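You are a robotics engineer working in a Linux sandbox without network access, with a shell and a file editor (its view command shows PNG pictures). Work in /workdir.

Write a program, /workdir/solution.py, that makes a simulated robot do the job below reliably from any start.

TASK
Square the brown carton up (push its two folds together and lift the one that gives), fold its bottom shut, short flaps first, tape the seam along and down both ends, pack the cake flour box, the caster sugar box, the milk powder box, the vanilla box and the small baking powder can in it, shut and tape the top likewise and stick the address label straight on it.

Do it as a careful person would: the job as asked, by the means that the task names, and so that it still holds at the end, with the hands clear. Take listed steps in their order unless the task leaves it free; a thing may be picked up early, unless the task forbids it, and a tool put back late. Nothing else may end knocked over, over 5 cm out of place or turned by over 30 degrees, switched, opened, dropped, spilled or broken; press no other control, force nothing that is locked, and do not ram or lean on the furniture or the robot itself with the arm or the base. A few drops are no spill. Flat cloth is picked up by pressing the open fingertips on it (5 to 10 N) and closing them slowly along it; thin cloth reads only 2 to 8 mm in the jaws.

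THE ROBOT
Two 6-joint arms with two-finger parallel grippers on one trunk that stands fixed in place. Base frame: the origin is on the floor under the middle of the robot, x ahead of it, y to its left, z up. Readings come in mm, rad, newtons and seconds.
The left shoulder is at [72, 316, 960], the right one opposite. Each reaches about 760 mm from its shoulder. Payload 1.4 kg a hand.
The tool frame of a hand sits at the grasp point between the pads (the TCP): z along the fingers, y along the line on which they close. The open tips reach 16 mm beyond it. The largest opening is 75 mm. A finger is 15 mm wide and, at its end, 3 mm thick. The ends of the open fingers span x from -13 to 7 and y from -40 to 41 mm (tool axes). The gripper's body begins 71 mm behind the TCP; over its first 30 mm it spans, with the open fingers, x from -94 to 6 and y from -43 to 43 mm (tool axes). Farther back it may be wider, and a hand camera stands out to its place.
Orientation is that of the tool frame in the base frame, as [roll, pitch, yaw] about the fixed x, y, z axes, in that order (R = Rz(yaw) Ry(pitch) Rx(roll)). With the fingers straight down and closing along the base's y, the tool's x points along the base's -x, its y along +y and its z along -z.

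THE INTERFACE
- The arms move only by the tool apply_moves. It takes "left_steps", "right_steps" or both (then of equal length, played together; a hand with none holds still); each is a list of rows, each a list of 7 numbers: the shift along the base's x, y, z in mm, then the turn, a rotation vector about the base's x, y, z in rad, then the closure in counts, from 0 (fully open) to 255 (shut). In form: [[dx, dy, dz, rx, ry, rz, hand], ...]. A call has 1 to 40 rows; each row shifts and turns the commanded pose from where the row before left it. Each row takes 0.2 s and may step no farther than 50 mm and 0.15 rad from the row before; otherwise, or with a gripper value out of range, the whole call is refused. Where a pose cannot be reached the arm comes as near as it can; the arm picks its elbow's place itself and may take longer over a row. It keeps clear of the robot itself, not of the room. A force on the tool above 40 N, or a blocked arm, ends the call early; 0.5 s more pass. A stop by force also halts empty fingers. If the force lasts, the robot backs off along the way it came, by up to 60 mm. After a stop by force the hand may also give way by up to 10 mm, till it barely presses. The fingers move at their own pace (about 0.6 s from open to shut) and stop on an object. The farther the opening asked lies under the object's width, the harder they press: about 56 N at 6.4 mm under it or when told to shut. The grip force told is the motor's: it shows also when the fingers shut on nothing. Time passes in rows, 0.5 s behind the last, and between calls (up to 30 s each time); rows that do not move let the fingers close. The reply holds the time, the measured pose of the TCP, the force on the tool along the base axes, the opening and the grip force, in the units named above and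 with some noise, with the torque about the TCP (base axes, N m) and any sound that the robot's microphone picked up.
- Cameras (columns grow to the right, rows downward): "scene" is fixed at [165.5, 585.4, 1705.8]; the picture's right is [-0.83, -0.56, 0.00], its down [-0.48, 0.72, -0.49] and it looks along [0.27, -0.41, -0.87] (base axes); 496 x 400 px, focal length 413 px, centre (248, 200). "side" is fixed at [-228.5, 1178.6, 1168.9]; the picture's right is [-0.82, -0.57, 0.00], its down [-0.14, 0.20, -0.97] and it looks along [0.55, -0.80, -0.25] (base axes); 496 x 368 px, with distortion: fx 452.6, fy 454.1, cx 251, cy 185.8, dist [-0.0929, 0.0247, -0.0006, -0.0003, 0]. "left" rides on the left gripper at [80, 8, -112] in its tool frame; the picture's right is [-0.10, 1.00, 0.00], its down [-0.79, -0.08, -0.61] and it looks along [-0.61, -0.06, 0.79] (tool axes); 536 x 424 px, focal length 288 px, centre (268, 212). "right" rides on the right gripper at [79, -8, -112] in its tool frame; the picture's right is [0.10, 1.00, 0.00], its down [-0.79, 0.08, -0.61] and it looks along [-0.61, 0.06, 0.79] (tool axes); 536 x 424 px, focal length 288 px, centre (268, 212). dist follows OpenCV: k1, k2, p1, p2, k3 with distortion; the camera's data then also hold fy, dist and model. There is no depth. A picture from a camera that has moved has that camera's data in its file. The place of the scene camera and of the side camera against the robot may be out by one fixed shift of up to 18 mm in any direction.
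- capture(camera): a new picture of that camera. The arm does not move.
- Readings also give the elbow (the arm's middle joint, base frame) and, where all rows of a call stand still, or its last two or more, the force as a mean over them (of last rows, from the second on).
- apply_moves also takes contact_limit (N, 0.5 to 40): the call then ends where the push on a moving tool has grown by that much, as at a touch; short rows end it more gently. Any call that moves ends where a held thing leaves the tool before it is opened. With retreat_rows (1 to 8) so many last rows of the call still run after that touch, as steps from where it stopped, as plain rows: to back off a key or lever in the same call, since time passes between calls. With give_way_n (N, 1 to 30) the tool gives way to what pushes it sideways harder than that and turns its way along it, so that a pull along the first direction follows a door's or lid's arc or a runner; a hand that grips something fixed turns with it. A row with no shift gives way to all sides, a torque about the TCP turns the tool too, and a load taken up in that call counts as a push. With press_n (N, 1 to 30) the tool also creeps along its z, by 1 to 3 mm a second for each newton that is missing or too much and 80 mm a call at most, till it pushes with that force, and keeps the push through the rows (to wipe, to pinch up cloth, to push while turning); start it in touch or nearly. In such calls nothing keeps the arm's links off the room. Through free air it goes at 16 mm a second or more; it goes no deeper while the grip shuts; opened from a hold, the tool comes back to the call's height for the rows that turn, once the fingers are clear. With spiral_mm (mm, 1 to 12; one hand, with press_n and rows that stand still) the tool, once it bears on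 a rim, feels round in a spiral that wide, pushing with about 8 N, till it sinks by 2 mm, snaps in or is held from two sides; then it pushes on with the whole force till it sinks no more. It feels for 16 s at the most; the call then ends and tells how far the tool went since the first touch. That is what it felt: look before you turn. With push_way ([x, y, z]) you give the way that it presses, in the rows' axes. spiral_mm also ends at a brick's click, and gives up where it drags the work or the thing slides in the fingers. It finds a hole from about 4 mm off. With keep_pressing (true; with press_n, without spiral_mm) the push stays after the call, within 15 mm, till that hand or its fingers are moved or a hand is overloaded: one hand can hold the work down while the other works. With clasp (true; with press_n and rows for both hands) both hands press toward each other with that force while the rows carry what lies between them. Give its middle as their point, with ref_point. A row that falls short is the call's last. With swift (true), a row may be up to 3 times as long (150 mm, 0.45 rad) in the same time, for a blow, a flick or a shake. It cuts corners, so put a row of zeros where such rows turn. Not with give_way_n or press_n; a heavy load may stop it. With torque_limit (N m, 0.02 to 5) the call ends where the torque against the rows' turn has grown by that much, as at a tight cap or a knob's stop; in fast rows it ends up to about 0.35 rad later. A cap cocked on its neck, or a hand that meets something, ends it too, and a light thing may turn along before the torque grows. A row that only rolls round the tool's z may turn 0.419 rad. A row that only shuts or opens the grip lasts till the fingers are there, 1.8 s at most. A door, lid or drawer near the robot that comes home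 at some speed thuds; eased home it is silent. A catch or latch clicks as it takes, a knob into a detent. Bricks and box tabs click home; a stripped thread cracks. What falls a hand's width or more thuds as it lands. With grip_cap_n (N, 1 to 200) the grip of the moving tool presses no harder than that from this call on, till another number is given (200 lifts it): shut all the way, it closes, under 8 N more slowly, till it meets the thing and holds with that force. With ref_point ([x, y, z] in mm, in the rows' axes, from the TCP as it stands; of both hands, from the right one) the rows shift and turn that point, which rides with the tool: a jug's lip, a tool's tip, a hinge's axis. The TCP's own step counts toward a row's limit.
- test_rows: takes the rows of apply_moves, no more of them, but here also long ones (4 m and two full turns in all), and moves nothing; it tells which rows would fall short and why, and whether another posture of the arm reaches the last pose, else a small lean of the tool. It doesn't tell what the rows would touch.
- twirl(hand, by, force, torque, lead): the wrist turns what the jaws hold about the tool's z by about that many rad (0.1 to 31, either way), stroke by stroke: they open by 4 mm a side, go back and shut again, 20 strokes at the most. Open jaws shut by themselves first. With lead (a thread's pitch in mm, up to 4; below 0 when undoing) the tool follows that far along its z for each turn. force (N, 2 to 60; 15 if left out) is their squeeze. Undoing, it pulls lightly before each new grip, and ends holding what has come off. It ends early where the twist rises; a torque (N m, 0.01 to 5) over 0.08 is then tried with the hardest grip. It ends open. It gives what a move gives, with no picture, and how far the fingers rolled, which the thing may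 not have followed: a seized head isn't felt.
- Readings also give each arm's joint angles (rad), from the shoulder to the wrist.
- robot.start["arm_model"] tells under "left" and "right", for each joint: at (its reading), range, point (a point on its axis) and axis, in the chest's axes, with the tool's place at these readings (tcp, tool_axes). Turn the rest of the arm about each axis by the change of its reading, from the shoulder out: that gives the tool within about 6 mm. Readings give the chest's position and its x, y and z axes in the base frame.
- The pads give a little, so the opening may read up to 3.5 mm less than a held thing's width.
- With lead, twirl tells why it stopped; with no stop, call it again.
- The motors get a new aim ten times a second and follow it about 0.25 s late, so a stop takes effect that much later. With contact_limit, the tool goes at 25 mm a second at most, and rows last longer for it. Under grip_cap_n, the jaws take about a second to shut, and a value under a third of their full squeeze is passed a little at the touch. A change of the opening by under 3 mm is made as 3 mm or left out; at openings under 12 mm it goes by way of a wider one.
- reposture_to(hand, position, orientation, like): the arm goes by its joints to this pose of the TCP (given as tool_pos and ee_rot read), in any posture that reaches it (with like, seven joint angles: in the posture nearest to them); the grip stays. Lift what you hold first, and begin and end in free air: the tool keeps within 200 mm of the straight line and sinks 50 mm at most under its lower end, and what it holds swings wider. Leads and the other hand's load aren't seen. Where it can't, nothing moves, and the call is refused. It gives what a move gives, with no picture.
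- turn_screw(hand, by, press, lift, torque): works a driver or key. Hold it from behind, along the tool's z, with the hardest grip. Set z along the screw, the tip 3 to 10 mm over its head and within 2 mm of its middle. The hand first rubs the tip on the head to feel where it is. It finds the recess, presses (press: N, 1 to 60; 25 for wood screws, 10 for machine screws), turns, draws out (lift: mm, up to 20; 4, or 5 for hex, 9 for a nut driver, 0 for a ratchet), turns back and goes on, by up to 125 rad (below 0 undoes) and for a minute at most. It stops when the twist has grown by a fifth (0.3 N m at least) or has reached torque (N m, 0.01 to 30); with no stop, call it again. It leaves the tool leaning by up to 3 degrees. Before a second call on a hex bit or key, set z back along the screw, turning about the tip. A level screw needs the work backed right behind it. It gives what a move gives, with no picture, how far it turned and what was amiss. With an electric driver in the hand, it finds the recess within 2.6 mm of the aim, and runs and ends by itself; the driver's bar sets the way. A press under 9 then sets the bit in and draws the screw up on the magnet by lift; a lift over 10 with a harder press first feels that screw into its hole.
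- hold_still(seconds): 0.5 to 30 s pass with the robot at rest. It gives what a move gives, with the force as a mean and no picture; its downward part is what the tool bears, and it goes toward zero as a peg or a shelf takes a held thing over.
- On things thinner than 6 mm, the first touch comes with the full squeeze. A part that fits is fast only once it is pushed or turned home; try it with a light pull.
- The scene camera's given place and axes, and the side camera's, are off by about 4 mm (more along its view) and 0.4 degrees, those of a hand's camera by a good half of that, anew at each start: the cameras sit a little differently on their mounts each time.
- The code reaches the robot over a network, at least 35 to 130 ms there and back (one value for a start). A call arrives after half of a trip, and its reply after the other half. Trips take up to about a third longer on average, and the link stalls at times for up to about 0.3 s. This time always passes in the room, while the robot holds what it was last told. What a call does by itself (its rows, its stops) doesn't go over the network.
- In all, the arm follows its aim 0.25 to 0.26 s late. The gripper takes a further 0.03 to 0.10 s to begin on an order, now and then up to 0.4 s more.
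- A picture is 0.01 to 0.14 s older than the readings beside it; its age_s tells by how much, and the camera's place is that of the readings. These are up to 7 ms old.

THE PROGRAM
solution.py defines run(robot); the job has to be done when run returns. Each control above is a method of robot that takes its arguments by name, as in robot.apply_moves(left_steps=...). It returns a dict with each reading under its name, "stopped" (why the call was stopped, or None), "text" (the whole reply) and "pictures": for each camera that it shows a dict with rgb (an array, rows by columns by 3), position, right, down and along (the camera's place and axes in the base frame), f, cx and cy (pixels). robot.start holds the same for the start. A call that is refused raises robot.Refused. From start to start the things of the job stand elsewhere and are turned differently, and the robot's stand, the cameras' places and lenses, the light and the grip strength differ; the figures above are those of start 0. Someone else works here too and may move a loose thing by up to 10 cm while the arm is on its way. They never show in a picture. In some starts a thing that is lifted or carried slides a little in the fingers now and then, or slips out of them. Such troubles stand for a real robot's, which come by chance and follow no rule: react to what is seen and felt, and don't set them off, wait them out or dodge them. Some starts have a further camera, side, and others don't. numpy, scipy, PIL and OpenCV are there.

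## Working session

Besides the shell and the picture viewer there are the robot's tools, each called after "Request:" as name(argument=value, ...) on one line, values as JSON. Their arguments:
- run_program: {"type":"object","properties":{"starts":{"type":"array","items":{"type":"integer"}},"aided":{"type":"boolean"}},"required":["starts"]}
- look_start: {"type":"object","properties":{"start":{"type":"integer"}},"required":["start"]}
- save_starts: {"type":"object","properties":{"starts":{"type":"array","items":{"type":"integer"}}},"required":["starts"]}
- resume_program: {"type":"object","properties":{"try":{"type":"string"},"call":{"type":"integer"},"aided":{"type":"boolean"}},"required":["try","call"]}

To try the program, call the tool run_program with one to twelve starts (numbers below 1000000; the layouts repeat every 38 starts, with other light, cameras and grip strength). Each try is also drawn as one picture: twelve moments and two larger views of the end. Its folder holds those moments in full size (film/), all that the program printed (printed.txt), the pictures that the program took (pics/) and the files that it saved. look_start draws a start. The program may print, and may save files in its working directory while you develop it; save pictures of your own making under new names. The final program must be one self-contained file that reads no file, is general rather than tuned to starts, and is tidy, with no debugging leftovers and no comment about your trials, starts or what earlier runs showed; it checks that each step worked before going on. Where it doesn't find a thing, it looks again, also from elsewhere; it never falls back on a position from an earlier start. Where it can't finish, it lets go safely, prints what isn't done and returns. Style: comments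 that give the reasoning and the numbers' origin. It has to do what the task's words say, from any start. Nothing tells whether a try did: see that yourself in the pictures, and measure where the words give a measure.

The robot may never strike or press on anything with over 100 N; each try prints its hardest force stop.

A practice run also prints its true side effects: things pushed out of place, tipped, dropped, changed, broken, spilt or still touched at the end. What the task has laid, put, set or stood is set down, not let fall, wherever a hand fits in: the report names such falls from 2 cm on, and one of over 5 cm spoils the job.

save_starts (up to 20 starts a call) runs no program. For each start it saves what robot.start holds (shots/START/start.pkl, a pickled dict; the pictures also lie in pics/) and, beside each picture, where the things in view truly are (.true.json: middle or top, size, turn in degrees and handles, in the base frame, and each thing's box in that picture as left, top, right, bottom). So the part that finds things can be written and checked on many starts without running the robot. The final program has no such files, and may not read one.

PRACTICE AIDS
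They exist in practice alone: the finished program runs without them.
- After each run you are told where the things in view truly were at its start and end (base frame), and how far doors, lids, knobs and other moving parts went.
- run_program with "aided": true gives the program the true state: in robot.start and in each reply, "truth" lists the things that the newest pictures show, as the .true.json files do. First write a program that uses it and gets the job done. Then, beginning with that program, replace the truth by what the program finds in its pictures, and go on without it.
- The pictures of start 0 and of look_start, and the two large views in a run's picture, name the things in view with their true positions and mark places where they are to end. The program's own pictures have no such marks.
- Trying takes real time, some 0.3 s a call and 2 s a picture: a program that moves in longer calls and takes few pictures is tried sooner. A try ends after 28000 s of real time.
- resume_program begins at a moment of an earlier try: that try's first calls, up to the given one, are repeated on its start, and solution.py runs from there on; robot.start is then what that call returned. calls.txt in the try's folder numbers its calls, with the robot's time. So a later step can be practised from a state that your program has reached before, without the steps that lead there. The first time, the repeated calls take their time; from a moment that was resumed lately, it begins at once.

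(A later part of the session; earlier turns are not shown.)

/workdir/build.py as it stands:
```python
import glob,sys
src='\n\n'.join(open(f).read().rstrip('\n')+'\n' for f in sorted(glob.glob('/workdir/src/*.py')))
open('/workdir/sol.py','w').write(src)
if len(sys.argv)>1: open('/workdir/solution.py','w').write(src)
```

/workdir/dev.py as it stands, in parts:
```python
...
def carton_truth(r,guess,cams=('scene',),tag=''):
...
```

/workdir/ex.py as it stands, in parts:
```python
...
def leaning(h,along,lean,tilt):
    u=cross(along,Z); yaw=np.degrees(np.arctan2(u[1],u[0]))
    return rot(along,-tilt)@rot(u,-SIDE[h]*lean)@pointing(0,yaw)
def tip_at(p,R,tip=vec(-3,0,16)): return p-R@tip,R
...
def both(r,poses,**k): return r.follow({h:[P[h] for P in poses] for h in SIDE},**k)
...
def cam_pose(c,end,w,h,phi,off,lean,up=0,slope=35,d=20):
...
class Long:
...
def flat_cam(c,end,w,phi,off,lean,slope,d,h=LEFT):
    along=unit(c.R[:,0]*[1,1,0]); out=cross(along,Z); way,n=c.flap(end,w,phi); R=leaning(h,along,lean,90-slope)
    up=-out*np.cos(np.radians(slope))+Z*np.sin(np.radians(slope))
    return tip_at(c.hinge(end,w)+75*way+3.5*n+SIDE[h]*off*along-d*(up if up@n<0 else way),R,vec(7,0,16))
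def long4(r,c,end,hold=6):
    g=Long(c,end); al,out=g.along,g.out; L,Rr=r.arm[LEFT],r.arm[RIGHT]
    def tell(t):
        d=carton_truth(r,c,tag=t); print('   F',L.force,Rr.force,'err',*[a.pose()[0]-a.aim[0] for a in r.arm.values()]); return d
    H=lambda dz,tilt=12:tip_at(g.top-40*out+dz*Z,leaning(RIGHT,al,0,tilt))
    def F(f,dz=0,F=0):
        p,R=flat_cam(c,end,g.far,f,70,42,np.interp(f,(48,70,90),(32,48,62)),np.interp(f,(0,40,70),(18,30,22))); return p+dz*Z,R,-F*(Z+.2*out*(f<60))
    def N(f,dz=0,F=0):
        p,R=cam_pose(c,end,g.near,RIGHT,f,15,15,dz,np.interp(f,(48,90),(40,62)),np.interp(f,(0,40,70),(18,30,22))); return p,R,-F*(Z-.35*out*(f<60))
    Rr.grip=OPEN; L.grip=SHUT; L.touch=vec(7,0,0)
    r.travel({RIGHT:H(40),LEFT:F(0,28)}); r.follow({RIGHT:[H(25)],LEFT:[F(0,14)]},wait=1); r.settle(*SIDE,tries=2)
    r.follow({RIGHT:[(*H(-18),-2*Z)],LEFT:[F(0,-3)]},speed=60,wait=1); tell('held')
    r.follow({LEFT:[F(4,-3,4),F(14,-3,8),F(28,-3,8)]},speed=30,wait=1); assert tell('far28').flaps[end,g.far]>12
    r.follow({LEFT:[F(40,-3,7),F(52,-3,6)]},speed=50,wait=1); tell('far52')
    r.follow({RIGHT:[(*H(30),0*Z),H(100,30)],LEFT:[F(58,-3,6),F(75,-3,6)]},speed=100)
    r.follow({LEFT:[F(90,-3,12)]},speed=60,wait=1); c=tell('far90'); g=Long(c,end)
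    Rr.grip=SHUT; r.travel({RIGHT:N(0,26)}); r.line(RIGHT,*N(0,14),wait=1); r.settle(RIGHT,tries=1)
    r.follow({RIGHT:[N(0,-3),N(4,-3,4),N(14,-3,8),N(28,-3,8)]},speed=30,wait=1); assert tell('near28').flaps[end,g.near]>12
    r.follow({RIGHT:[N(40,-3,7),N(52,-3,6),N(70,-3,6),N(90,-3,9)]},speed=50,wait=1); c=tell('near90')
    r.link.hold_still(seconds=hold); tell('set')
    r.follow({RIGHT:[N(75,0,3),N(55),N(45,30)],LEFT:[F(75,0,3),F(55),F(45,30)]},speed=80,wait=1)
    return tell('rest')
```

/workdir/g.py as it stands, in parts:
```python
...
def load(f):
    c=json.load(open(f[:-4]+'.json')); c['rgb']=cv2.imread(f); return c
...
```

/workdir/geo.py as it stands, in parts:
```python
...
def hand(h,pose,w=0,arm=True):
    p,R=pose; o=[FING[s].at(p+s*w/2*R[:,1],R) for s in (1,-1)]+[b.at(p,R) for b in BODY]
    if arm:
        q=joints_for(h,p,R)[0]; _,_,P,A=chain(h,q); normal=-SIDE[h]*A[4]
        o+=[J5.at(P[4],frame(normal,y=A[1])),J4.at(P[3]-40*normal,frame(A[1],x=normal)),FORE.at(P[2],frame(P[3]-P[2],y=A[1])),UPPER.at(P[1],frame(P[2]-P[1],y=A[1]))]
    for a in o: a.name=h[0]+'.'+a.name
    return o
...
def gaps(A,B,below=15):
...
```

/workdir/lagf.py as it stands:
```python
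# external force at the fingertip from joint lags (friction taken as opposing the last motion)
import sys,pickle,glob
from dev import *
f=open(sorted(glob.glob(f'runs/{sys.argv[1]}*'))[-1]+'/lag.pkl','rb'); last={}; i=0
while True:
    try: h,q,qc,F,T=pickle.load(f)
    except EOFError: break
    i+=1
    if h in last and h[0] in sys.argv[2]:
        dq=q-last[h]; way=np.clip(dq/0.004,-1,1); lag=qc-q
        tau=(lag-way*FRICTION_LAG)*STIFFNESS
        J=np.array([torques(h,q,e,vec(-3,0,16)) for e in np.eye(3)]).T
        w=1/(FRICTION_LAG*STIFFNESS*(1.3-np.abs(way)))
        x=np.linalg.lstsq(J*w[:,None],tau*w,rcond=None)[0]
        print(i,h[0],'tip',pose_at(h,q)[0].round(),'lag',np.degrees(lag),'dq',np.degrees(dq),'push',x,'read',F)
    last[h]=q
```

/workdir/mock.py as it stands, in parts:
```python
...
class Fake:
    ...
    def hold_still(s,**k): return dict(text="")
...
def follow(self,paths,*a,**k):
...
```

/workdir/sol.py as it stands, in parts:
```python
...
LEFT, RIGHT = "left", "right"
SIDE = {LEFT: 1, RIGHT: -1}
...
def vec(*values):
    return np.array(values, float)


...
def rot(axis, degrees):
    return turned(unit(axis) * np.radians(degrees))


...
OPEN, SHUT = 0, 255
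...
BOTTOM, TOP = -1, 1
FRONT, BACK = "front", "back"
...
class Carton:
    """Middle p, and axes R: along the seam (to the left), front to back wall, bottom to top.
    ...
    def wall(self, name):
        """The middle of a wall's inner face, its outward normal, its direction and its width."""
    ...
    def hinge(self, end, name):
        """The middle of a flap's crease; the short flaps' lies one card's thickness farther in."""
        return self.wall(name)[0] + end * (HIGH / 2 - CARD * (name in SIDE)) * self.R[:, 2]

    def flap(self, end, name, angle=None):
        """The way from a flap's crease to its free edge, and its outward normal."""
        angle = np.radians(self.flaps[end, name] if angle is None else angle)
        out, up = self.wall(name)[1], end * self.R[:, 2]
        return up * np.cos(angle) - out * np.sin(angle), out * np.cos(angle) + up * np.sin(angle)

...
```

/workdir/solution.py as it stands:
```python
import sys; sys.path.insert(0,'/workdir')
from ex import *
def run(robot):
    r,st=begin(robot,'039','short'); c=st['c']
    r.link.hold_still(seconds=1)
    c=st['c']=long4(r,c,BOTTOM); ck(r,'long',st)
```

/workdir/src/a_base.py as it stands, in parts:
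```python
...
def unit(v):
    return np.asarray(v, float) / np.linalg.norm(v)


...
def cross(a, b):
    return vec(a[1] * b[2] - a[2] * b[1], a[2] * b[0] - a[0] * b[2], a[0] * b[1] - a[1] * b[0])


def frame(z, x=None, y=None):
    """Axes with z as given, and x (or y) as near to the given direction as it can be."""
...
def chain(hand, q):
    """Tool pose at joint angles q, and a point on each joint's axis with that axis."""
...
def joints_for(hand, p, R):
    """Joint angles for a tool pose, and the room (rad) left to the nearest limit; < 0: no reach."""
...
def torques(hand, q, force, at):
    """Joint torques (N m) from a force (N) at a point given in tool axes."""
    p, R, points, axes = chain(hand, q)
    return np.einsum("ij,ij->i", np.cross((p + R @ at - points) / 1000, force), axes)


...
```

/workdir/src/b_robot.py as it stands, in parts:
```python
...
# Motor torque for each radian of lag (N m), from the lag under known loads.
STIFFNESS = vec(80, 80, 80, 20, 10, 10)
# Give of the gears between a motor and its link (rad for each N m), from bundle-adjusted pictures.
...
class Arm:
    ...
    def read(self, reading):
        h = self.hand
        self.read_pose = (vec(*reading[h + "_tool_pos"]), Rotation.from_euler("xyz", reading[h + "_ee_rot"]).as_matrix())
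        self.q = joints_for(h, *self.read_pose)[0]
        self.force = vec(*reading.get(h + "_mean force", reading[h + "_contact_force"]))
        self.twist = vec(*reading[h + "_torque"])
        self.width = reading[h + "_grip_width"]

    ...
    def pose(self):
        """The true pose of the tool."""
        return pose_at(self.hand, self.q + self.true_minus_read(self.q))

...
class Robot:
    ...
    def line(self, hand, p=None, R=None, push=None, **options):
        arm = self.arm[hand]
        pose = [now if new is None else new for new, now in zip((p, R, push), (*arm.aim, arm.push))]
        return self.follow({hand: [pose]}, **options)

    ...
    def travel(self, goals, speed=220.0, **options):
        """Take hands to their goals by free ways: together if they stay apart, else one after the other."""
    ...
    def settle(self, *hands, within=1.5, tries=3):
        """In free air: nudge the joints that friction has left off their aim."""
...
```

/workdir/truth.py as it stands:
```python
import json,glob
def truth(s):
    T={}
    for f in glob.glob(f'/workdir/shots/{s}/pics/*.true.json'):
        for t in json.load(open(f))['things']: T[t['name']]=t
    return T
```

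```bash
cd /workdir; python3 - <<'E'
s=open('ex.py').read()
i=s.index('def long4')
s=s[:i]+'''def long4(r,c,end,hold=6,M=7):
    g=Long(c,end); al,out=g.along,g.out; L,Rr=r.arm[LEFT],r.arm[RIGHT]
    def tell(t):
        d=carton_truth(r,c,tag=t); print('   F',L.force,Rr.force,'err',*[a.pose()[0]-a.aim[0] for a in r.arm.values()]); return d
    H=lambda dz,tilt=12:tip_at(g.top-40*out+dz*Z,leaning(RIGHT,al,0,tilt))
    def force(w,f,perp,along): way,n=c.flap(end,w,f); return -perp*n-along*way
    def F(f,dz=0,perp=0,along=0):
        p,R=flat_cam(c,end,g.far,f,70,42,np.interp(f,(48,70,90),(32,48,62)),np.interp(f,(0,40,70),(18,30,22))); return p+dz*Z,R,force(g.far,f,perp,along)
    def N(f,dz=0,perp=0,along=0):
        p,R=cam_pose(c,end,g.near,RIGHT,f,15,15,dz,np.interp(f,(48,90),(40,62)),np.interp(f,(0,40,70),(18,30,22))); return p,R,force(g.near,f,perp,along)
    Rr.grip=OPEN; L.grip=SHUT; L.touch=vec(7,0,0)
    r.travel({RIGHT:H(40),LEFT:F(0,28)}); r.follow({RIGHT:[H(25)],LEFT:[F(0,14)]},wait=1); r.settle(*SIDE,tries=2)
    r.follow({RIGHT:[(*H(-18),-2*Z)],LEFT:[F(0,-3)]},speed=60,wait=1); tell('held')
    r.follow({LEFT:[F(4,-3,1,5),F(14,-3,4,10)]},speed=30,wait=1); tell('far14')
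    for f,m in ((20,M-1),(28,M),(36,M)):
        r.follow({LEFT:[F(f,-3,m,10)]},speed=30,wait=2); d=tell('far%d'%f)
    assert d.flaps[end,g.far]>16
    r.follow({LEFT:[F(44,-3,M,7),F(52,-3,M,5)]},speed=50,wait=1); tell('far52')
    r.follow({RIGHT:[(*H(30),0*Z),H(100,30)],LEFT:[F(56,-3,M,4),F(68,-3,M,3)]},speed=100); tell('far68')
    r.follow({LEFT:[F(90,-3,12)]},speed=60,wait=1); c=tell('far90'); g=Long(c,end)
    Rr.grip=SHUT; Rr.touch=vec(-25,0,6); r.travel({RIGHT:N(0,26)}); r.line(RIGHT,*N(0,14),wait=1); r.settle(RIGHT,tries=1)
    r.follow({RIGHT:[N(0,-3),N(4,-3,1,5),N(14,-3,4,10),N(28,-3,M,10)]},speed=30,wait=1); assert tell('near28').flaps[end,g.near]>12
    r.follow({RIGHT:[N(40,-3,M,7),N(52,-3,M,5),N(70,-3,M,2),N(90,-3,10)]},speed=50,wait=1); c=tell('near90')
    r.link.hold_still(seconds=hold); tell('set')
    r.follow({RIGHT:[N(75,0,4),N(55),N(45,30)],LEFT:[F(75,0,4),F(55),F(45,30)]},speed=80,wait=1)
    return tell('rest')
'''
open('ex.py','w').write(s)
E
python3 -O mock.py | tail -5
```

```text
MOCK OK calls 16 robot s 29 cpu 0.4
```

Request:
resume_program(try="039_start36", call=116, aided=true)

```text
start 36: the program crashed; ended at 219 s after 15 calls; force stops 0; side effects: kit carton right bottom is still touched; kit carton left bottom is still touched; kit carton back bottom is still touched; kit carton front bottom is still touched; picture: runs/042_start36/film.png
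truly, at the start (base frame, mm): brown carton middle [423.0, 95.0, 742.0], turned -88.0 degrees; cake flour box middle [457.0, 333.0, 764.0], turned -170.0 degrees; brown carton inside top [379.0, 94.0, 818.0], turned -88.0 degrees; caster sugar box middle [442.0, 417.0, 761.0], turned -170.0 degrees; milk powder box middle [472.0, 500.0, 759.0], turned -170.0 degrees; vanilla box middle [455.0, 566.0, 758.0], turned -170.0 degrees; small baking powder can middle [365.0, 514.0, 764.0], turned -170.0 degrees; address label middle [393.0, -417.0, 823.0], turned -88.0 degrees; brown carton back bottom flap middle [338.0, -57.0, 751.0], turned to 0.0 degrees (shut 90.0, open 0.0); brown carton front bottom flap middle [334.0, 92.0, 742.0], turned to 0.0 degrees (shut 90.0, open 0.0); brown carton left bottom flap middle [337.0, 128.0, 748.0], turned to 0.0 degrees (shut 90.0, open 0.0); brown carton back wall middle [427.0, -55.0, 751.0], turned to 178.0 degrees (shut 90.0, open 0.0); brown carton left wall middle [422.0, 130.0, 748.0], turned to 2.0 degrees (shut 90.0, open 0.0); brown carton back top flap middle [516.0, -53.0, 751.0], turned to 0.0 degrees (shut 90.0, open 0.0); brown carton front top flap middle [512.0, 97.0, 742.0], turned to 0.0 degrees (shut 90.0, open 0.0); brown carton left top flap middle [507.0, 132.0, 748.0], turned to 0.0 degrees (shut 90.0, open 0.0)
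truly, at the end (base frame, mm): brown carton middle [364.0, 10.0, 866.0], turned -64.0 degrees; cake flour box middle [457.0, 333.0, 764.0], turned -170.0 degrees; caster sugar box middle [442.0, 417.0, 761.0], turned -170.0 degrees; milk powder box middle [472.0, 500.0, 759.0], turned -170.0 degrees; vanilla box middle [455.0, 566.0, 758.0], turned -170.0 degrees; small baking powder can middle [365.0, 514.0, 764.0], turned -170.0 degrees; address label middle [393.0, -417.0, 823.0], turned -88.0 degrees; brown carton front bottom flap middle [363.0, 9.0, 955.0], turned to -1.0 degrees (shut 90.0, open 0.0); brown carton back bottom flap middle [496.0, 71.0, 954.0], turned to 12.5 degrees (shut 90.0, open 0.0); brown carton right bottom flap middle [467.0, -24.0, 907.0], turned to 99.9 degrees (shut 90.0, open 0.0); brown carton left bottom flap middle [400.0, 108.0, 908.0], turned to 97.2 degrees (shut 90.0, open 0.0); brown carton right wall middle [483.0, -58.0, 866.0], turned to 88.7 degrees (shut 90.0, open 0.0); brown carton left wall middle [384.0, 143.0, 866.0], turned to 88.7 degrees (shut 90.0, open 0.0); brown carton back wall middle [503.0, 75.0, 866.0], turned to 91.3 degrees (shut 90.0, open 0.0); brown carton front top flap middle [365.0, 10.0, 778.0], turned to 1.7 degrees (shut 90.0, open 0.0); brown carton right top flap middle [483.0, -58.0, 782.0], turned to 0.0 degrees (shut 90.0, open 0.0)
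truly, parts that move: brown carton back bottom flap turns from 90 (shut) to 0 (open) degrees: 0 at the start, 0 to 12.5 on the way, 12.5 at the end; brown carton front bottom flap turns from 90 (shut) to 0 (open) degrees: 0 at the start, -1 to 0.1 on the way, -1 at the end; brown carton left bottom flap turns from 90 (shut) to 0 (open) degrees: 0 at the start, 0 to 97.7 on the way, 97.2 at the end; brown carton back wall turns from 90 (shut) to 0 (open) degrees: 178 at the start, 91 to 178 on the way, 91.3 at the end; brown carton left wall turns from 90 (shut) to 0 (open) degrees: 2 at the start, 2 to 89 on the way, 88.7 at the end; brown carton back top flap turns from 90 (shut) to 0 (open) degrees: 0 at the start, 0 to 0 on the way, 0 at the end; brown carton front top flap turns from 90 (shut) to 0 (open) degrees: 0 at the start, 0 to 1.7 on the way, 1.7 at the end; brown carton left top flap turns from 90 (shut) to 0 (open) degrees: 0 at the start, 0 to 0 on the way, 0 at the end
Traceback (most recent call last):
  File "solution.py", line 6, in run
    c=st['c']=long4(r,c,BOTTOM); ck(r,'long',st)
              ~~~~~^^^^^^^^^^^^
  File "/workdir/ex.py", line 224, in long4
    assert d.flaps[end,g.far]>16
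           ^^^^^^^^^^^^^^^^^^^^^
AssertionError
```

```bash
cd /workdir; cat runs/042_start36/log.txt;  python3 lagf.py 042 lr | tail -22
```

```text
held #123 p [418.6  31.4 866.3] along az 116 el -0 top pitch -90 skew 88.7 br=99 bl=98 res 0.6/6
   F [-0.8  0.   4. ] [4.2 3.  7.1] err [ 1.8 -0.1  3.9] [-0.3 -2.3  7.8]
far14 #125 p [417.9  31.4 866.3] along az 116 el -0 top pitch -90 skew 88.7 bb=6 br=100 bl=98 tf=1 res 0.5/6
   F [3.6 1.1 9.2] [3.1 3.8 7.1] err [ 7.  -0.6 10.1] [ 0.2 -2.3  7.4]
far20 #127 p [417.9  31.4 866.3] along az 116 el -0 top pitch -90 skew 88.7 bb=9 br=100 bl=98 tf=1 res 0.5/6
   F [ 3.   2.4 10.4] [2.6 3.5 6. ] err [ 9.3  0.7 13.2] [ 0.1 -2.4  7.3]
far28 #129 p [417.6  31.4 866.3] along az 116 el -0 top pitch -90 skew 88.7 bb=12 br=100 bl=97 tf=1 res 0.6/6
   F [ 3.2  2.3 11.4] [2.6 3.5 6. ] err [12.   1.8 17.3] [-0.1 -2.7  7.1]
far36 #131 p [417.6  31.4 866.3] along az 116 el -0 top pitch -90 skew 88.7 bb=12 br=100 bl=97 tf=2 res 0.6/6
   F [ 3.9  1.4 11.2] [1.9 3.2 5.7] err [16.7  4.3 23.7] [-0.2 -2.9  7. ]
3 r tip [381.  33. 958.] lag [ 0.2 -1.4  0.6 -1.   0.7  0.7] dq [ 0.1  0.5  4.9 -3.1  0.7  0.6] push [-0.3 -0.5  5.8] read [4.8 4.4 1.1]
4 l tip [ 473.  145. 1026.] lag [-0.2  0.6  1.  -1.6 -0.6 -0.6] dq [-0.1  1.1  2.4 -4.4 -0.4 -1.2] push [ 1.1 -0.2  0.4] read [-0.6 -1.7  2.5]
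5 l tip [ 472.  145. 1026.] lag [-0.3 -0.7  0.9  0.4 -0.7 -0.4] dq [ 0.1 -0.1  0.2 -0.2  0.1 -0.2] push [-5.7  1.5  1.7] read [ 3.8 -1.2  1.4]
6 r tip [385.  34. 966.] lag [-0.2 -1.4  0.6 -0.8  0.7  0.9] dq [-0.3 -1.   0.1 -1.   0.   0.2] push [-0.6  0.1  1.9] read [5.1 4.4 2.9]
7 l tip [ 472.  145. 1025.] lag [-0.2 -0.8  0.9  1.1 -0.6 -0.4] dq [-0.  -0.   0.   0.2 -0.1  0.1] push [-4.7  2.   1.9] read [ 2.7 -1.9  0.9]
8 r tip [384.  32. 931.] lag [-0.2  0.6  0.8 -1.2  0.5  0.6] dq [ 0.1 -2.  11.4 -9.7  0.4  0.3] push [ 0.6  1.  -3.6] read [4.2 3.  7.1]
9 l tip [ 472.  146. 1011.] lag [-0.2  0.8  1.1 -0.6 -0.6 -0.4] dq [-0.   1.2  2.6 -4.2 -0.  -0. ] push [-0.6  0.1 -0.2] read [-0.8  0.   4. ]
10 l tip [ 461.  139. 1008.] lag [ 1.   2.2  3.4 11.5  0.2  0.3] dq [ 2.  -1.7  4.  -4.3  1.9  0.5] push [-10.2   2.9 -11.3] read [3.6 1.1 9.2]
11 l tip [ 458.  137. 1008.] lag [ 1.3  2.4  3.8 11.9 -0.7  0.4] dq [ 0.8 -0.6  1.2 -1.2  1.   0.2] push [-10.5   2.1 -12. ] read [ 3.   2.4 10.4]
12 l tip [ 453.  135. 1007.] lag [ 1.   2.6  4.2 12.6 -1.2  0.4] dq [ 1.3 -0.7  1.5 -1.6  2.2  0.3] push [-11.3   2.3 -12.7] read [ 3.2  2.3 11.4]
13 l tip [ 452.  135. 1007.] lag [ 1.2  2.5  4.2 13.5 -0.2 -0. ] dq [ 0.5 -0.3  1.7 -2.8  1.4  0.6] push [-12.5   3.4 -13.3] read [ 3.9  1.4 11.2]
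```

```bash
cd /workdir; cat kfit.py; python3 kfit.py 042;  python3 kfit.py 041
```

```text
from dev import *
D=[]
for fn in glob.glob('runs/%s*/lag.pkl'%sys.argv[1]):
    f=open(fn,'rb')
    while True:
        try: h,q,qc,F,M=pickle.load(f)
        except EOFError: break
        D.append((torques(h,q,F,np.zeros(3))+chain(h,q)[3]@M,q-qc))
D=np.array(D)
for j in range(6):
    k,b=np.polyfit(D[:,1,j],D[:,0,j],1); print(j+1,round(k,1),round(b,2),np.std(D[:,0,j]-k*D[:,1,j]-b).round(2),np.abs(D[:,0,j]).max().round(1))
1 53.3 -0.07 0.32 1.4
2 48.5 -1.19 1.24 4.4
3 70.2 -0.41 0.64 5.5
4 7.3 -0.75 0.86 2.7
5 3.2 0.08 0.22 0.5
6 3.2 0.05 0.06 0.2
1 49.9 -0.03 0.26 1.5
2 20.2 -0.91 1.14 3.2
3 58.4 -0.7 0.84 4.5
4 4.4 -0.68 0.93 2.2
5 1.6 0.01 0.19 0.5
6 3.6 0.05 0.07 0.2
```

```bash
cd /workdir; cat > kfit2.py <<'E'
from dev import *
np.set_printoptions(precision=2,suppress=True,linewidth=170)
D=[]
for fn in sorted(glob.glob('runs/*/lag.pkl')):
    f=open(fn,'rb')
    while True:
        try: h,q,qc,F,M=pickle.load(f)
        except EOFError: break
        D.append((torques(h,q,F,np.zeros(3))+chain(h,q)[3]@M,q-qc,q))
        if '042' in fn and h=='left': print(np.degrees(q-qc),D[-1][0],F,M,np.degrees(q))
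D=np.array(D); print(D.shape)
im=np.full((800,1200,3),255,np.uint8)
for j in range(6):
    x,y=np.degrees(D[:,1,j]),D[:,0,j]; sx=180/np.abs(x).max(); sy=180/np.abs(y).max(); o=np.array([200+400*(j%3),200+400*(j//3)])
    for a,b in zip(x,y): cv2.circle(im,tuple(np.int32(o+[a*sx,-b*sy])),2,(200,0,0),-1)
    for K in (10,20,80): cv2.line(im,tuple(np.int32(o-[150*sx/sy/K*57.3*1,-150])),tuple(np.int32(o+[150*sx/sy/K*57.3,-150])),(0,0,200),1) if 150*sx/sy/K*57.3<400 else None
    cv2.putText(im,'j%d x%.1f y%.1f'%(j+1,np.abs(x).max(),np.abs(y).max()),tuple(o-[190,180]),0,.6,(0,0,0))
cv2.imwrite('v/a.png',im)
E
python3 kfit2.py
```

```text
[ 0.29 -0.73 -0.96  2.61  0.97  1.8 ] [ 0.34 -0.61 -0.71 -0.31 -0.14  0.07] [-0.1 -0.8  1.6] [0.   0.05 0.  ] [ 18.19  -8.26 127.03  -9.11  89.78  24.21]
[ 0.21 -0.64 -1.01  1.65  0.56  0.59] [ 0.74 -0.97 -1.04 -0.45 -0.28  0.17] [-0.6 -1.7  2.5] [-0.01  0.09  0.05] [ 18.11  -7.19 129.46 -13.55  89.37  23.  ]
[ 0.27  0.72 -0.9  -0.39  0.67  0.36] [-0.15 -0.36 -1.45 -0.8   0.12  0.08] [ 3.8 -1.2  1.4] [-0.03 -0.03  0.06] [ 18.16  -7.28 129.71 -13.75  89.47  22.77]
[ 0.24  0.85 -0.89 -1.06  0.59  0.42] [ 0.31 -0.22 -1.07 -0.6  -0.06  0.09] [ 2.7 -1.9  0.9] [-0.02 -0.04  0.05] [ 18.13  -7.29 129.72 -13.58  89.39  22.83]
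[ 0.19 -0.78 -1.1   0.59  0.56  0.4 ] [ 0.07 -1.61 -1.52 -0.66 -0.04  0.11] [-0.8  0.   4. ] [0.01 0.11 0.05] [ 18.08  -6.09 132.35 -17.77  89.37  22.81]
[ -0.96  -2.22  -3.39 -11.53  -0.2   -0.26] [-0.92 -3.54 -4.66 -2.23  0.29  0.02] [3.6 1.1 9.2] [ 0.06  0.09 -0.1 ] [ 20.07  -7.77 136.4  -22.04  91.28  23.28]
[ -1.3   -2.4   -3.8  -11.93   0.68  -0.45] [-1.35 -4.05 -4.95 -2.37  0.47 -0.01] [ 2.96  2.39 10.4 ] [ 0.08  0.1  -0.08] [ 20.83  -8.42 137.6  -23.21  92.32  23.49]
[ -1.    -2.59  -4.18 -12.64   1.24  -0.4 ] [-1.33 -4.37 -5.4  -2.58  0.45  0.01] [ 3.22  2.3  11.41] [ 0.08  0.15 -0.11] [ 22.15  -9.07 139.15 -24.83  94.56  23.8 ]
[ -1.18  -2.55  -4.21 -13.53   0.15   0.02] [-1.06 -4.26 -5.54 -2.67  0.36 -0.01] [ 3.89  1.37 11.24] [ 0.12  0.11 -0.12] [ 22.7   -9.36 140.81 -27.65  95.92  24.36]
(871, 3, 6)
```

View /workdir/v/a.png

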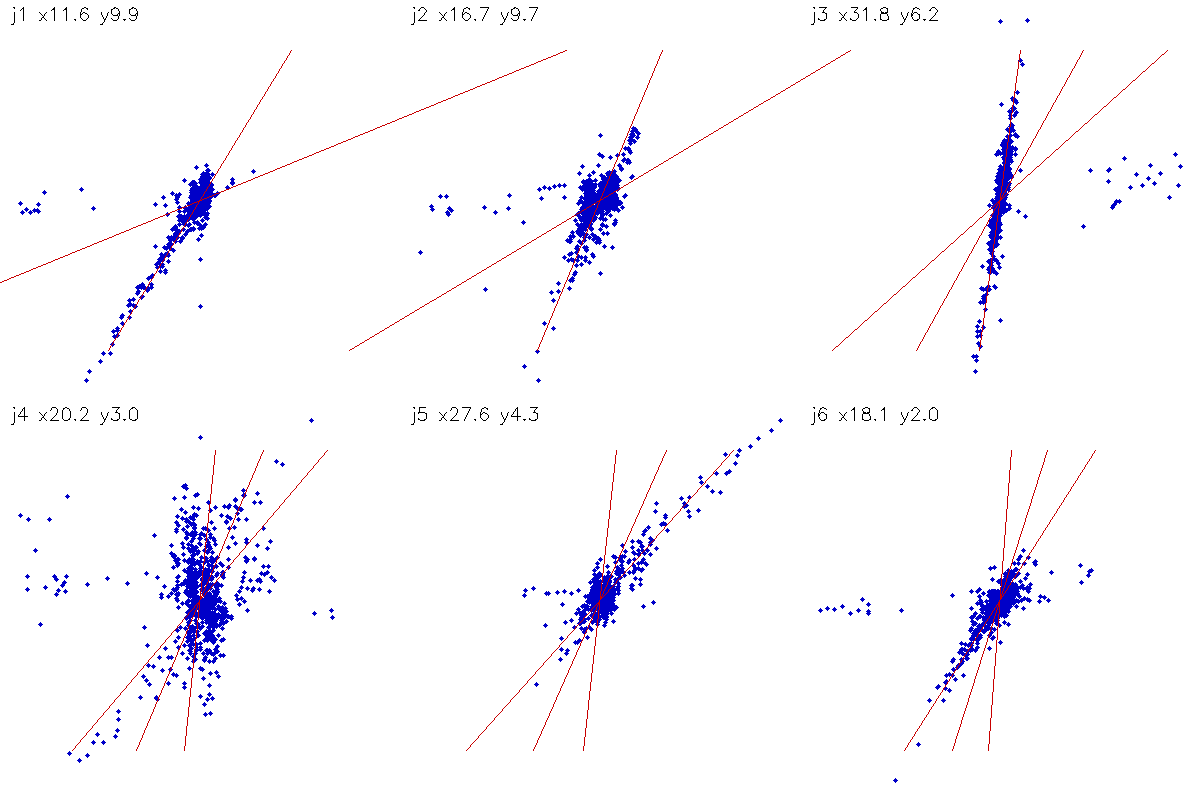

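```bash
cd /workdir; sed -i 's/STIFFNESS = vec(80, 80, 80, 20, 10, 10)/STIFFNESS = vec(80, 80, 80, 10, 10, 10)/' src/b_robot.py; python3 build.py
python3 - <<'E'
s=open('ex.py').read()
s=s.replace("def long4(r,c,end,hold=6,M=7)","def long4(r,c,end,hold=6,M=5)")
s=s.replace("r.follow({LEFT:[F(4,-3,1,5),F(14,-3,4,10)]},speed=30,wait=1); tell('far14')","r.follow({LEFT:[F(4,-3,1,3),F(14,-3,3,5)]},speed=30,wait=1); tell('far14')")
s=s.replace("for f,m in ((20,M-1),(28,M),(36,M)):\n        r.follow({LEFT:[F(f,-3,m,10)]}","for f,m in ((20,M-1),(28,M),(36,M)):\n        r.follow({LEFT:[F(f,-3,m,5)]}")
s=s.replace("[F(44,-3,M,7),F(52,-3,M,5)]","[F(44,-3,M,4),F(52,-3,M,3)]").replace("[F(56,-3,M,4),F(68,-3,M,3)]","[F(56,-3,M,3),F(68,-3,M,2)]")
s=s.replace("N(4,-3,1,5),N(14,-3,4,10),N(28,-3,M,10)","N(4,-3,1,3),N(14,-3,3,5),N(28,-3,M,5)").replace("N(40,-3,M,7),N(52,-3,M,5)","N(40,-3,M,4),N(52,-3,M,3)")
open('ex.py','w').write(s)
E
python3 -O mock.py | tail -5
```

```text
MOCK OK calls 16 robot s 29 cpu 0.4
```

Request:
resume_program(try="039_start36", call=116, aided=true)

```text
start 36: the program crashed; ended at 219 s after 15 calls; force stops 0; side effects: kit carton right bottom is still touched; kit carton left bottom is still touched; kit carton back bottom is still touched; picture: runs/043_start36/film.png
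truly, at the start (base frame, mm): brown carton middle [423.0, 95.0, 742.0], turned -88.0 degrees; cake flour box middle [457.0, 333.0, 764.0], turned -170.0 degrees; brown carton inside top [379.0, 94.0, 818.0], turned -88.0 degrees; caster sugar box middle [442.0, 417.0, 761.0], turned -170.0 degrees; milk powder box middle [472.0, 500.0, 759.0], turned -170.0 degrees; vanilla box middle [455.0, 566.0, 758.0], turned -170.0 degrees; small baking powder can middle [365.0, 514.0, 764.0], turned -170.0 degrees; address label middle [393.0, -417.0, 823.0], turned -88.0 degrees; brown carton back bottom flap middle [338.0, -57.0, 751.0], turned to 0.0 degrees (shut 90.0, open 0.0); brown carton front bottom flap middle [334.0, 92.0, 742.0], turned to 0.0 degrees (shut 90.0, open 0.0); brown carton left bottom flap middle [337.0, 128.0, 748.0], turned to 0.0 degrees (shut 90.0, open 0.0); brown carton back wall middle [427.0, -55.0, 751.0], turned to 178.0 degrees (shut 90.0, open 0.0); brown carton left wall middle [422.0, 130.0, 748.0], turned to 2.0 degrees (shut 90.0, open 0.0); brown carton back top flap middle [516.0, -53.0, 751.0], turned to 0.0 degrees (shut 90.0, open 0.0); brown carton front top flap middle [512.0, 97.0, 742.0], turned to 0.0 degrees (shut 90.0, open 0.0); brown carton left top flap middle [507.0, 132.0, 748.0], turned to 0.0 degrees (shut 90.0, open 0.0)
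truly, at the end (base frame, mm): brown carton middle [362.0, 9.0, 866.0], turned -64.0 degrees; cake flour box middle [457.0, 333.0, 764.0], turned -170.0 degrees; caster sugar box middle [442.0, 417.0, 761.0], turned -170.0 degrees; milk powder box middle [472.0, 500.0, 759.0], turned -170.0 degrees; vanilla box middle [455.0, 566.0, 758.0], turned -170.0 degrees; small baking powder can middle [365.0, 514.0, 764.0], turned -170.0 degrees; address label middle [393.0, -417.0, 823.0], turned -88.0 degrees; brown carton front bottom flap middle [361.0, 9.0, 955.0], turned to -1.0 degrees (shut 90.0, open 0.0); brown carton back bottom flap middle [492.0, 69.0, 954.0], turned to 15.2 degrees (shut 90.0, open 0.0); brown carton right bottom flap middle [465.0, -25.0, 906.0], turned to 101.6 degrees (shut 90.0, open 0.0); brown carton left bottom flap middle [398.0, 107.0, 909.0], turned to 96.8 degrees (shut 90.0, open 0.0); brown carton right wall middle [481.0, -59.0, 866.0], turned to 88.8 degrees (shut 90.0, open 0.0); brown carton left wall middle [382.0, 142.0, 866.0], turned to 88.8 degrees (shut 90.0, open 0.0); brown carton back wall middle [501.0, 74.0, 866.0], turned to 91.2 degrees (shut 90.0, open 0.0); brown carton front top flap middle [364.0, 10.0, 778.0], turned to 3.2 degrees (shut 90.0, open 0.0); brown carton right top flap middle [481.0, -59.0, 782.0], turned to 0.0 degrees (shut 90.0, open 0.0)
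truly, parts that move: brown carton back bottom flap turns from 90 (shut) to 0 (open) degrees: 0 at the start, 0 to 15.2 on the way, 15.2 at the end; brown carton front bottom flap turns from 90 (shut) to 0 (open) degrees: 0 at the start, -1 to 0.1 on the way, -1 at the end; brown carton left bottom flap turns from 90 (shut) to 0 (open) degrees: 0 at the start, 0 to 97.2 on the way, 96.8 at the end; brown carton back wall turns from 90 (shut) to 0 (open) degrees: 178 at the start, 91 to 178 on the way, 91.2 at the end; brown carton left wall turns from 90 (shut) to 0 (open) degrees: 2 at the start, 2 to 89 on the way, 88.8 at the end; brown carton back top flap turns from 90 (shut) to 0 (open) degrees: 0 at the start, 0 to 0 on the way, 0 at the end; brown carton front top flap turns from 90 (shut) to 0 (open) degrees: 0 at the start, 0 to 3.2 on the way, 3.2 at the end; brown carton left top flap turns from 90 (shut) to 0 (open) degrees: 0 at the start, 0 to 0 on the way, 0 at the end
Traceback (most recent call last):
  File "solution.py", line 6, in run
    c=st['c']=long4(r,c,BOTTOM); ck(r,'long',st)
              ~~~~~^^^^^^^^^^^^
  File "/workdir/ex.py", line 224, in long4
    assert d.flaps[end,g.far]>16
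           ^^^^^^^^^^^^^^^^^^^^^
AssertionError
```

```bash
cd /workdir; cat runs/043_start36/log.txt;  python3 lagf.py 043 lr | tail -22
```

```text
held #123 p [418.6  31.4 866.3] along az 116 el -0 top pitch -90 skew 88.8 br=99 bl=97 res 0.5/6
   F [-0.8  0.1  4. ] [4.4 3.  7.2] err [ 1.8 -0.1  3.9] [-0.8 -2.5  8.1]
far14 #125 p [417.9  31.4 866.3] along az 116 el -0 top pitch -90 skew 88.8 bb=9 br=99 bl=97 tf=1 res 0.5/6
   F [4.4 0.9 6.4] [2.8 2.5 5.8] err [ 3.9 -1.5  8.8] [-0.8 -2.6  7.7]
far20 #127 p [416.9  31.4 866.3] along az 116 el -0 top pitch -90 skew 88.8 bb=11 br=100 bl=97 tf=2 res 0.5/6
   F [4.9 0.6 7.7] [2.2 2.8 6. ] err [ 5.1 -0.7 11.5] [-1.2 -3.1  7.2]
far28 #129 p [415.6  30.4 866.3] along az 116 el -0 top pitch -90 skew 88.8 bb=14 br=102 bl=97 tf=3 res 0.5/6
   F [4.4 1.6 8.4] [1.9 2.2 3.5] err [ 7.4  0.4 15.5] [-2.  -4.   5.3]
far36 #131 p [415.6  30.4 866.3] along az 116 el -0 top pitch -90 skew 88.8 bb=15 br=102 bl=97 tf=3 res 0.5/6
   F [4.7 1.3 9.1] [1.5 2.  2.8] err [11.5  2.4 21.4] [-2.  -4.   5.1]
3 r tip [381.  33. 958.] lag [ 0.2 -1.4  0.6 -1.   0.7  0.7] dq [ 0.1  0.5  4.9 -3.1  0.7  0.6] push [-0.3 -0.5  5.8] read [4.8 4.4 1.1]
4 l tip [ 473.  145. 1026.] lag [-0.2  0.6  1.  -1.6 -0.6 -0.6] dq [-0.1  1.1  2.4 -4.4 -0.4 -1.2] push [0.5 0.  0.3] read [-0.6 -1.7  2.5]
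5 l tip [ 472.  145. 1026.] lag [-0.3 -0.7  0.9  0.4 -0.7 -0.4] dq [ 0.1 -0.1  0.2 -0.2  0.1 -0.2] push [-4.5  1.   1.5] read [ 3.8 -1.2  1.4]
6 r tip [385.  34. 966.] lag [-0.2 -1.4  0.6 -0.8  0.7  0.9] dq [-0.3 -1.   0.1 -1.   0.   0.2] push [-0.6  0.1  1.9] read [5.1 4.4 2.9]
7 l tip [ 472.  145. 1025.] lag [-0.2 -0.8  0.9  1.1 -0.6 -0.4] dq [-0.  -0.   0.   0.2 -0.1  0.1] push [-4.1  1.8  2. ] read [ 2.7 -1.9  0.9]
8 r tip [384.  32. 931.] lag [-0.3  0.5  1.1 -1.4  0.4  0.4] dq [ 0.1 -1.9 11.1 -9.3  0.5  0.5] push [ 0.5  0.9 -3.5] read [4.4 3.  7.2]
9 l tip [ 472.  146. 1011.] lag [-0.2  0.8  1.1 -0.6 -0.6 -0.4] dq [-0.   1.2  2.6 -4.2 -0.  -0. ] push [-0.2 -0.  -0.1] read [-0.8  0.1  4. ]
10 l tip [ 459.  137. 1010.] lag [0.9 1.  2.8 8.6 0.  0.5] dq [ 2.2 -2.   3.  -1.8  1.7  0.8] push [-1.9 -0.4 -6.2] read [4.4 0.9 6.4]
11 l tip [ 455.  135. 1009.] lag [ 0.9  1.3  3.   9.6 -0.7  0.6] dq [ 0.9 -0.8  1.2 -0.8  1.3  0.3] push [-2. -1. -7.] read [4.9 0.6 7.7]
12 l tip [ 450.  133. 1008.] lag [ 1.3  1.6  3.5 10.8 -0.6  0.5] dq [ 0.9 -0.8  1.6 -1.5  0.9  0.4] push [-1.4 -1.5 -8.2] read [4.4 1.6 8.4]
13 l tip [ 448.  132. 1007.] lag [ 1.2  1.8  3.9 11.1 -0.6  0.5] dq [ 0.9 -0.4  1.4 -2.   1.9  0.3] push [-1.1 -1.6 -8.5] read [4.7 1.3 9.1]
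```

```bash
cd /workdir; cat mock.py; cat >> ex.py <<'E'
def sole_cam(c,end,w,h,phi,off,twist,lean,tilt,d):
    """twist>0: heel turned toward the other hand's end; tilt>0: wrist tipped outward (steeper sole)"""
    s=SIDE[h]; along=unit(c.R[:,0]*[1,1,0]); along=along*np.sign(along[1]); inw=-unit(c.wall(w)[1]*[1,1,0]); t=np.radians(twist)
    R=frame(-Z,x=-(inw*np.cos(t)-s*along*np.sin(t))); R=rot(cross(Z,s*along),lean)@rot(cross(inw,Z),tilt)@R
    way,n=c.flap(end,w,phi); edge=c.hinge(end,w)+75*way+3.5*n+s*off*along
    def cam(k):
        A=vec(-13,3*k,16); e=R@(vec(-103,25*k,-52)-A); return A,e/np.hypot(e[2],e@inw)
    A,e=min(map(cam,(1,-1)),key=lambda t:t[1][2]); flat=e-(e@along)*along
    return tip_at(edge-d*(e@along)*along-d*(flat if flat@n<0 else way),R,A)
E
cat > t10.py <<'E'
from ex import *
import geo
for px,py,az in ((418,31,116),(430,-40,115),(430,0,128)):
  c=Carton(vec(px,py,866.3),rot(Z,az)@rot(X,180)); g=Long(c,BOTTOM)
  for w in SIDE: c.flaps[BOTTOM,w]=90
  print(px,py,az)
  for tw in (15,30,45):
    for lean in (0,15,30):
      for tilt in (0,-10):
        rooms=[];gp=[]
        for f,d in ((0,22),(30,18),(60,10),(90,12)):
            c.flaps[BOTTOM,FRONT]=c.flaps[BOTTOM,BACK]=f
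            L=sole_cam(c,BOTTOM,g.far,LEFT,f,80,tw,lean,tilt,d); Rr=sole_cam(c,BOTTOM,g.near,RIGHT,f,70,-10,15,0,d)
            rooms.append((joints_for(LEFT,*L)[1],joints_for(RIGHT,*Rr)[1])); gp.append(min(geo.gaps(geo.hand(LEFT,L),geo.hand(RIGHT,Rr),60).values(),default=60))
        print(tw,lean,tilt,np.min(rooms,0)*57,gp)
E
python3 t10.py
```

```text
# dry run of solution.py: the arms go exactly where they are aimed; catches reach and python errors
import sys,os,pickle,runpy,traceback,time
sys.path.insert(0,'/workdir')
import dev,sol,numpy as np
from sol import *
st=pickle.load(open('/workdir/shots/36/start.pkl','rb'))
import truth; TR=list(truth.truth(36).values())
class Fake:
    start={k:v for k,v in st.items() if not k.endswith('tool_pos')}
    def capture(s,camera): return dict(st,truth=TR,text='')
    def hold_still(s,**k): return dict(text="")
def send(self,rows,**k):
    for h in rows:
        a=self.arm[h]; a.q=a.reading_for(a.aim); a.read_pose=pose_at(h,a.q); a.width=75*(1-a.grip/255); PATH.append((h,a.aim,a.width))
    ROWS.append(len(rows[h]))
    return True
PATH=[]; ROWS=[]
def ct(r,g,*a,**k): print(k.get('tag')); r.room.things['carton']=g.boxes(); return g
dev.carton_truth=ct
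sol.Robot.send=send
_f=sol.Robot.follow
def follow(self,paths,*a,**k):
    worst={}
    for i in range(len(next(iter(paths.values())))):
        B={h:(arm.balls(joints_for(h,*paths[h][i][:2])[0]) if h in paths else arm.balls()) for h,arm in self.arm.items()}
        for h in paths:
            for n,b in self.room.things.items(): worst[h[0]+'|'+n]=min(worst.get(h[0]+'|'+n,99),gaps(B[h],b).min())
        worst['l|r']=min(worst.get('l|r',99),apartness(B[LEFT],B[RIGHT]))
    w={k:round(v) for k,v in worst.items() if v<(12 if 'carton' not in k else 5)}
    if w: print('   near',sys._getframe(1).f_code.co_name,sys._getframe(1).f_lineno,w)
    return _f(self,paths,*a,**k)
sol.Robot.follow=follow
os.makedirs('/tmp/mock',exist_ok=True); os.chdir('/tmp/mock'); out=sys.stdout; t=time.time()
try: runpy.run_path('/workdir/solution.py')['run'](Fake()); print('MOCK OK calls',len(ROWS),'robot s',round(sum(ROWS)*.2+len(ROWS)*.6),'cpu',round(time.time()-t,1),file=out)
except Exception: print(''.join(traceback.format_exc().splitlines(True)[-14:]),file=out)
if len(sys.argv)>1: print(open('log.txt').read(),file=out)
418 31 116
15 0 0 [ -3.8 -15.2] [60, 46, 44, 44]
15 0 -10 [  6.2 -15.2] [54, 42, 40, 37]
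15 15 0 [  0.4 -15.2] [60, 60, 60, 60]
15 15 -10 [  4.4 -15.2] [60, 60, 60, 60]
15 30 0 [ -1.  -15.2] [60, 60, 60, 60]
15 30 -10 [  4.4 -15.2] [60, 60, 60, 60]
30 0 0 [ -4.7 -15.2] [60, 38, 34, 31]
30 0 -10 [  7.6 -15.2] [53, 34, 30, 32]
30 15 0 [ 15.2 -15.2] [60, 60, 54, 56]
30 15 -10 [ 19.2 -15.2] [60, 60, 53, 49]
30 30 0 [ 13.9 -15.2] [60, 60, 60, 60]
30 30 -10 [ 19.2 -15.2] [60, 60, 60, 60]
45 0 0 [ -5.4 -15.2] [60, 36, 26, 25]
45 0 -10 [  7.1 -15.2] [53, 33, 24, 24]
45 15 0 [ 14.7 -15.2] [60, 60, 50, 47]
45 15 -10 [ 25.7 -15.2] [60, 60, 44, 43]
45 30 0 [ 28.6 -15.2] [60, 60, 60, 60]
45 30 -10 [ 33.9 -15.2] [60, 60, 60, 60]
430 -40 115
15 0 0 [-19.4  -3.9] [60, 46, 44, 40]
15 0 -10 [-4.9 -3.9] [54, 42, 37, 36]
15 15 0 [ 7.5 -3.9] [60, 60, 60, 60]
15 15 -10 [11.1 -3.9] [60, 60, 60, 60]
15 30 0 [ 6.9 -3.9] [60, 60, 60, 60]
15 30 -10 [11.5 -3.9] [60, 60, 60, 60]
30 0 0 [-19.2  -3.9] [60, 38, 34, 31]
30 0 -10 [-7.1 -3.9] [53, 34, 30, 32]
30 15 0 [10.  -3.9] [60, 60, 54, 56]
30 15 -10 [21.4 -3.9] [60, 60, 53, 49]
30 30 0 [21.8 -3.9] [60, 60, 60, 60]
30 30 -10 [26.3 -3.9] [60, 60, 60, 60]
45 0 0 [-18.9  -3.9] [60, 36, 26, 25]
45 0 -10 [-9.5 -3.9] [53, 33, 24, 24]
45 15 0 [ 9.1 -3.9] [60, 60, 50, 47]
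45 15 -10 [20.7 -3.9] [60, 60, 44, 43]
45 30 0 [32.4 -3.9] [60, 60, 60, 60]
45 30 -10 [41.  -3.9] [60, 60, 60, 60]
430 0 128
15 0 0 [ -5.  -21.9] [60, 46, 40, 39]
15 0 -10 [  3.2 -21.9] [54, 42, 34, 30]
15 15 0 [ 17.3 -21.9] [60, 60, 60, 60]
15 15 -10 [ 21.2 -21.9] [60, 60, 60, 60]
15 30 0 [ 16.8 -21.9] [60, 60, 60, 60]
15 30 -10 [ 21.4 -21.9] [60, 60, 60, 60]
30 0 0 [ -6.  -21.9] [60, 38, 34, 31]
30 0 -10 [  2.5 -21.9] [53, 34, 30, 31]
30 15 0 [ 18.4 -21.9] [60, 60, 54, 56]
30 15 -10 [ 25.4 -21.9] [60, 60, 53, 49]
30 30 0 [ 31.5 -21.9] [60, 60, 60, 60]
30 30 -10 [ 36.  -21.9] [60, 60, 60, 60]
45 0 0 [ -6.5 -21.9] [60, 36, 26, 25]
45 0 -10 [  2.1 -21.9] [53, 33, 24, 24]
45 15 0 [ 18.  -21.9] [60, 60, 50, 47]
45 15 -10 [ 25.1 -21.9] [60, 60, 44, 43]
45 30 0 [ 39.5 -21.9] [60, 60, 60, 60]
45 30 -10 [ 46.3 -21.9] [60, 60, 60, 60]
```

```bash
cd /workdir; cat >> ex.py <<'E'
def long5(r,c,end,hold=10):
    g=Long(c,end); L,Rr=r.arm[LEFT],r.arm[RIGHT]
    def tell(t):
        d=carton_truth(r,c,tag=t); print('   F',L.force,Rr.force,'err',*[a.pose()[0]-a.aim[0] for a in r.arm.values()]); return d
    def P(f,k=1,dz=-3):
        d=np.interp(f,(0,30,60,90),(22,18,12,12)); o={}; M=.02*(min(f,10)+.42*max(f-10,0))
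        for h,w,a in ((LEFT,g.far,(75,35,22,np.interp(f,(0,50,90),(-3,-3,12)))),(RIGHT,g.near,(62,-10,15,np.interp(f,(0,90),(24,14))))):
            p,R=sole_cam(c,end,w,h,f,*a,d); way,n=c.flap(end,w,f); o[h]=(p+dz*Z,R,-k*(M/.07*n+np.interp(f,(0,10,60,90),(0,3,2,0))*way))
        return o
    for a in (L,Rr): a.grip=SHUT; a.touch=vec(-20,0,10)
    r.travel(P(0,0,22)); both(r,[P(0,0,12)],wait=1); r.settle(*SIDE,tries=2)
    both(r,[P(0)],speed=40,wait=1); tell('touch'); last=0
    for f in (15,30,45,60,75,90):
        both(r,[P(t) for t in np.linspace(last,f,3)[1:]],speed=40,wait=1); last=f; tell('long%d'%f)
    both(r,[P(90,1.4)],speed=40,wait=1); c=tell('more')
    r.link.hold_still(seconds=hold); tell('set')
    for k in (.9,.7,.5,.3): both(r,[P(90,k)],wait=2); tell('k%.1f'%k)
    both(r,[P(75,.2),P(55,0),P(48,0,30)],speed=60,wait=2)
    return tell('rest')
E
sed -i 's/long4/long5/' solution.py; python3 -O mock.py 1 | grep -v "  F"
```

```text
MOCK OK calls 16 robot s 27 cpu 0.5
   ! 117 hold_still 
   near both 87 {'l|carton': 4, 'r|carton': 2}
touch
   near both 87 {'l|carton': -2, 'r|carton': -1}
long15
   near both 87 {'l|carton': -2, 'r|carton': -2}
long30
   near both 87 {'r|carton': -1}
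long45
long60
long75
   near both 87 {'l|carton': -1, 'r|carton': 0}
long90
   near both 87 {'l|carton': -1, 'r|carton': 0}
more
   ! 118 hold_still 
set
   near both 87 {'l|carton': -1, 'r|carton': 0}
k0.9
   near both 87 {'l|carton': -1, 'r|carton': 0}
k0.7
   near both 87 {'l|carton': -1, 'r|carton': 0}
k0.5
   near both 87 {'l|carton': -1, 'r|carton': 0}
k0.3
rest
== CK long call 118 t 0.0
```

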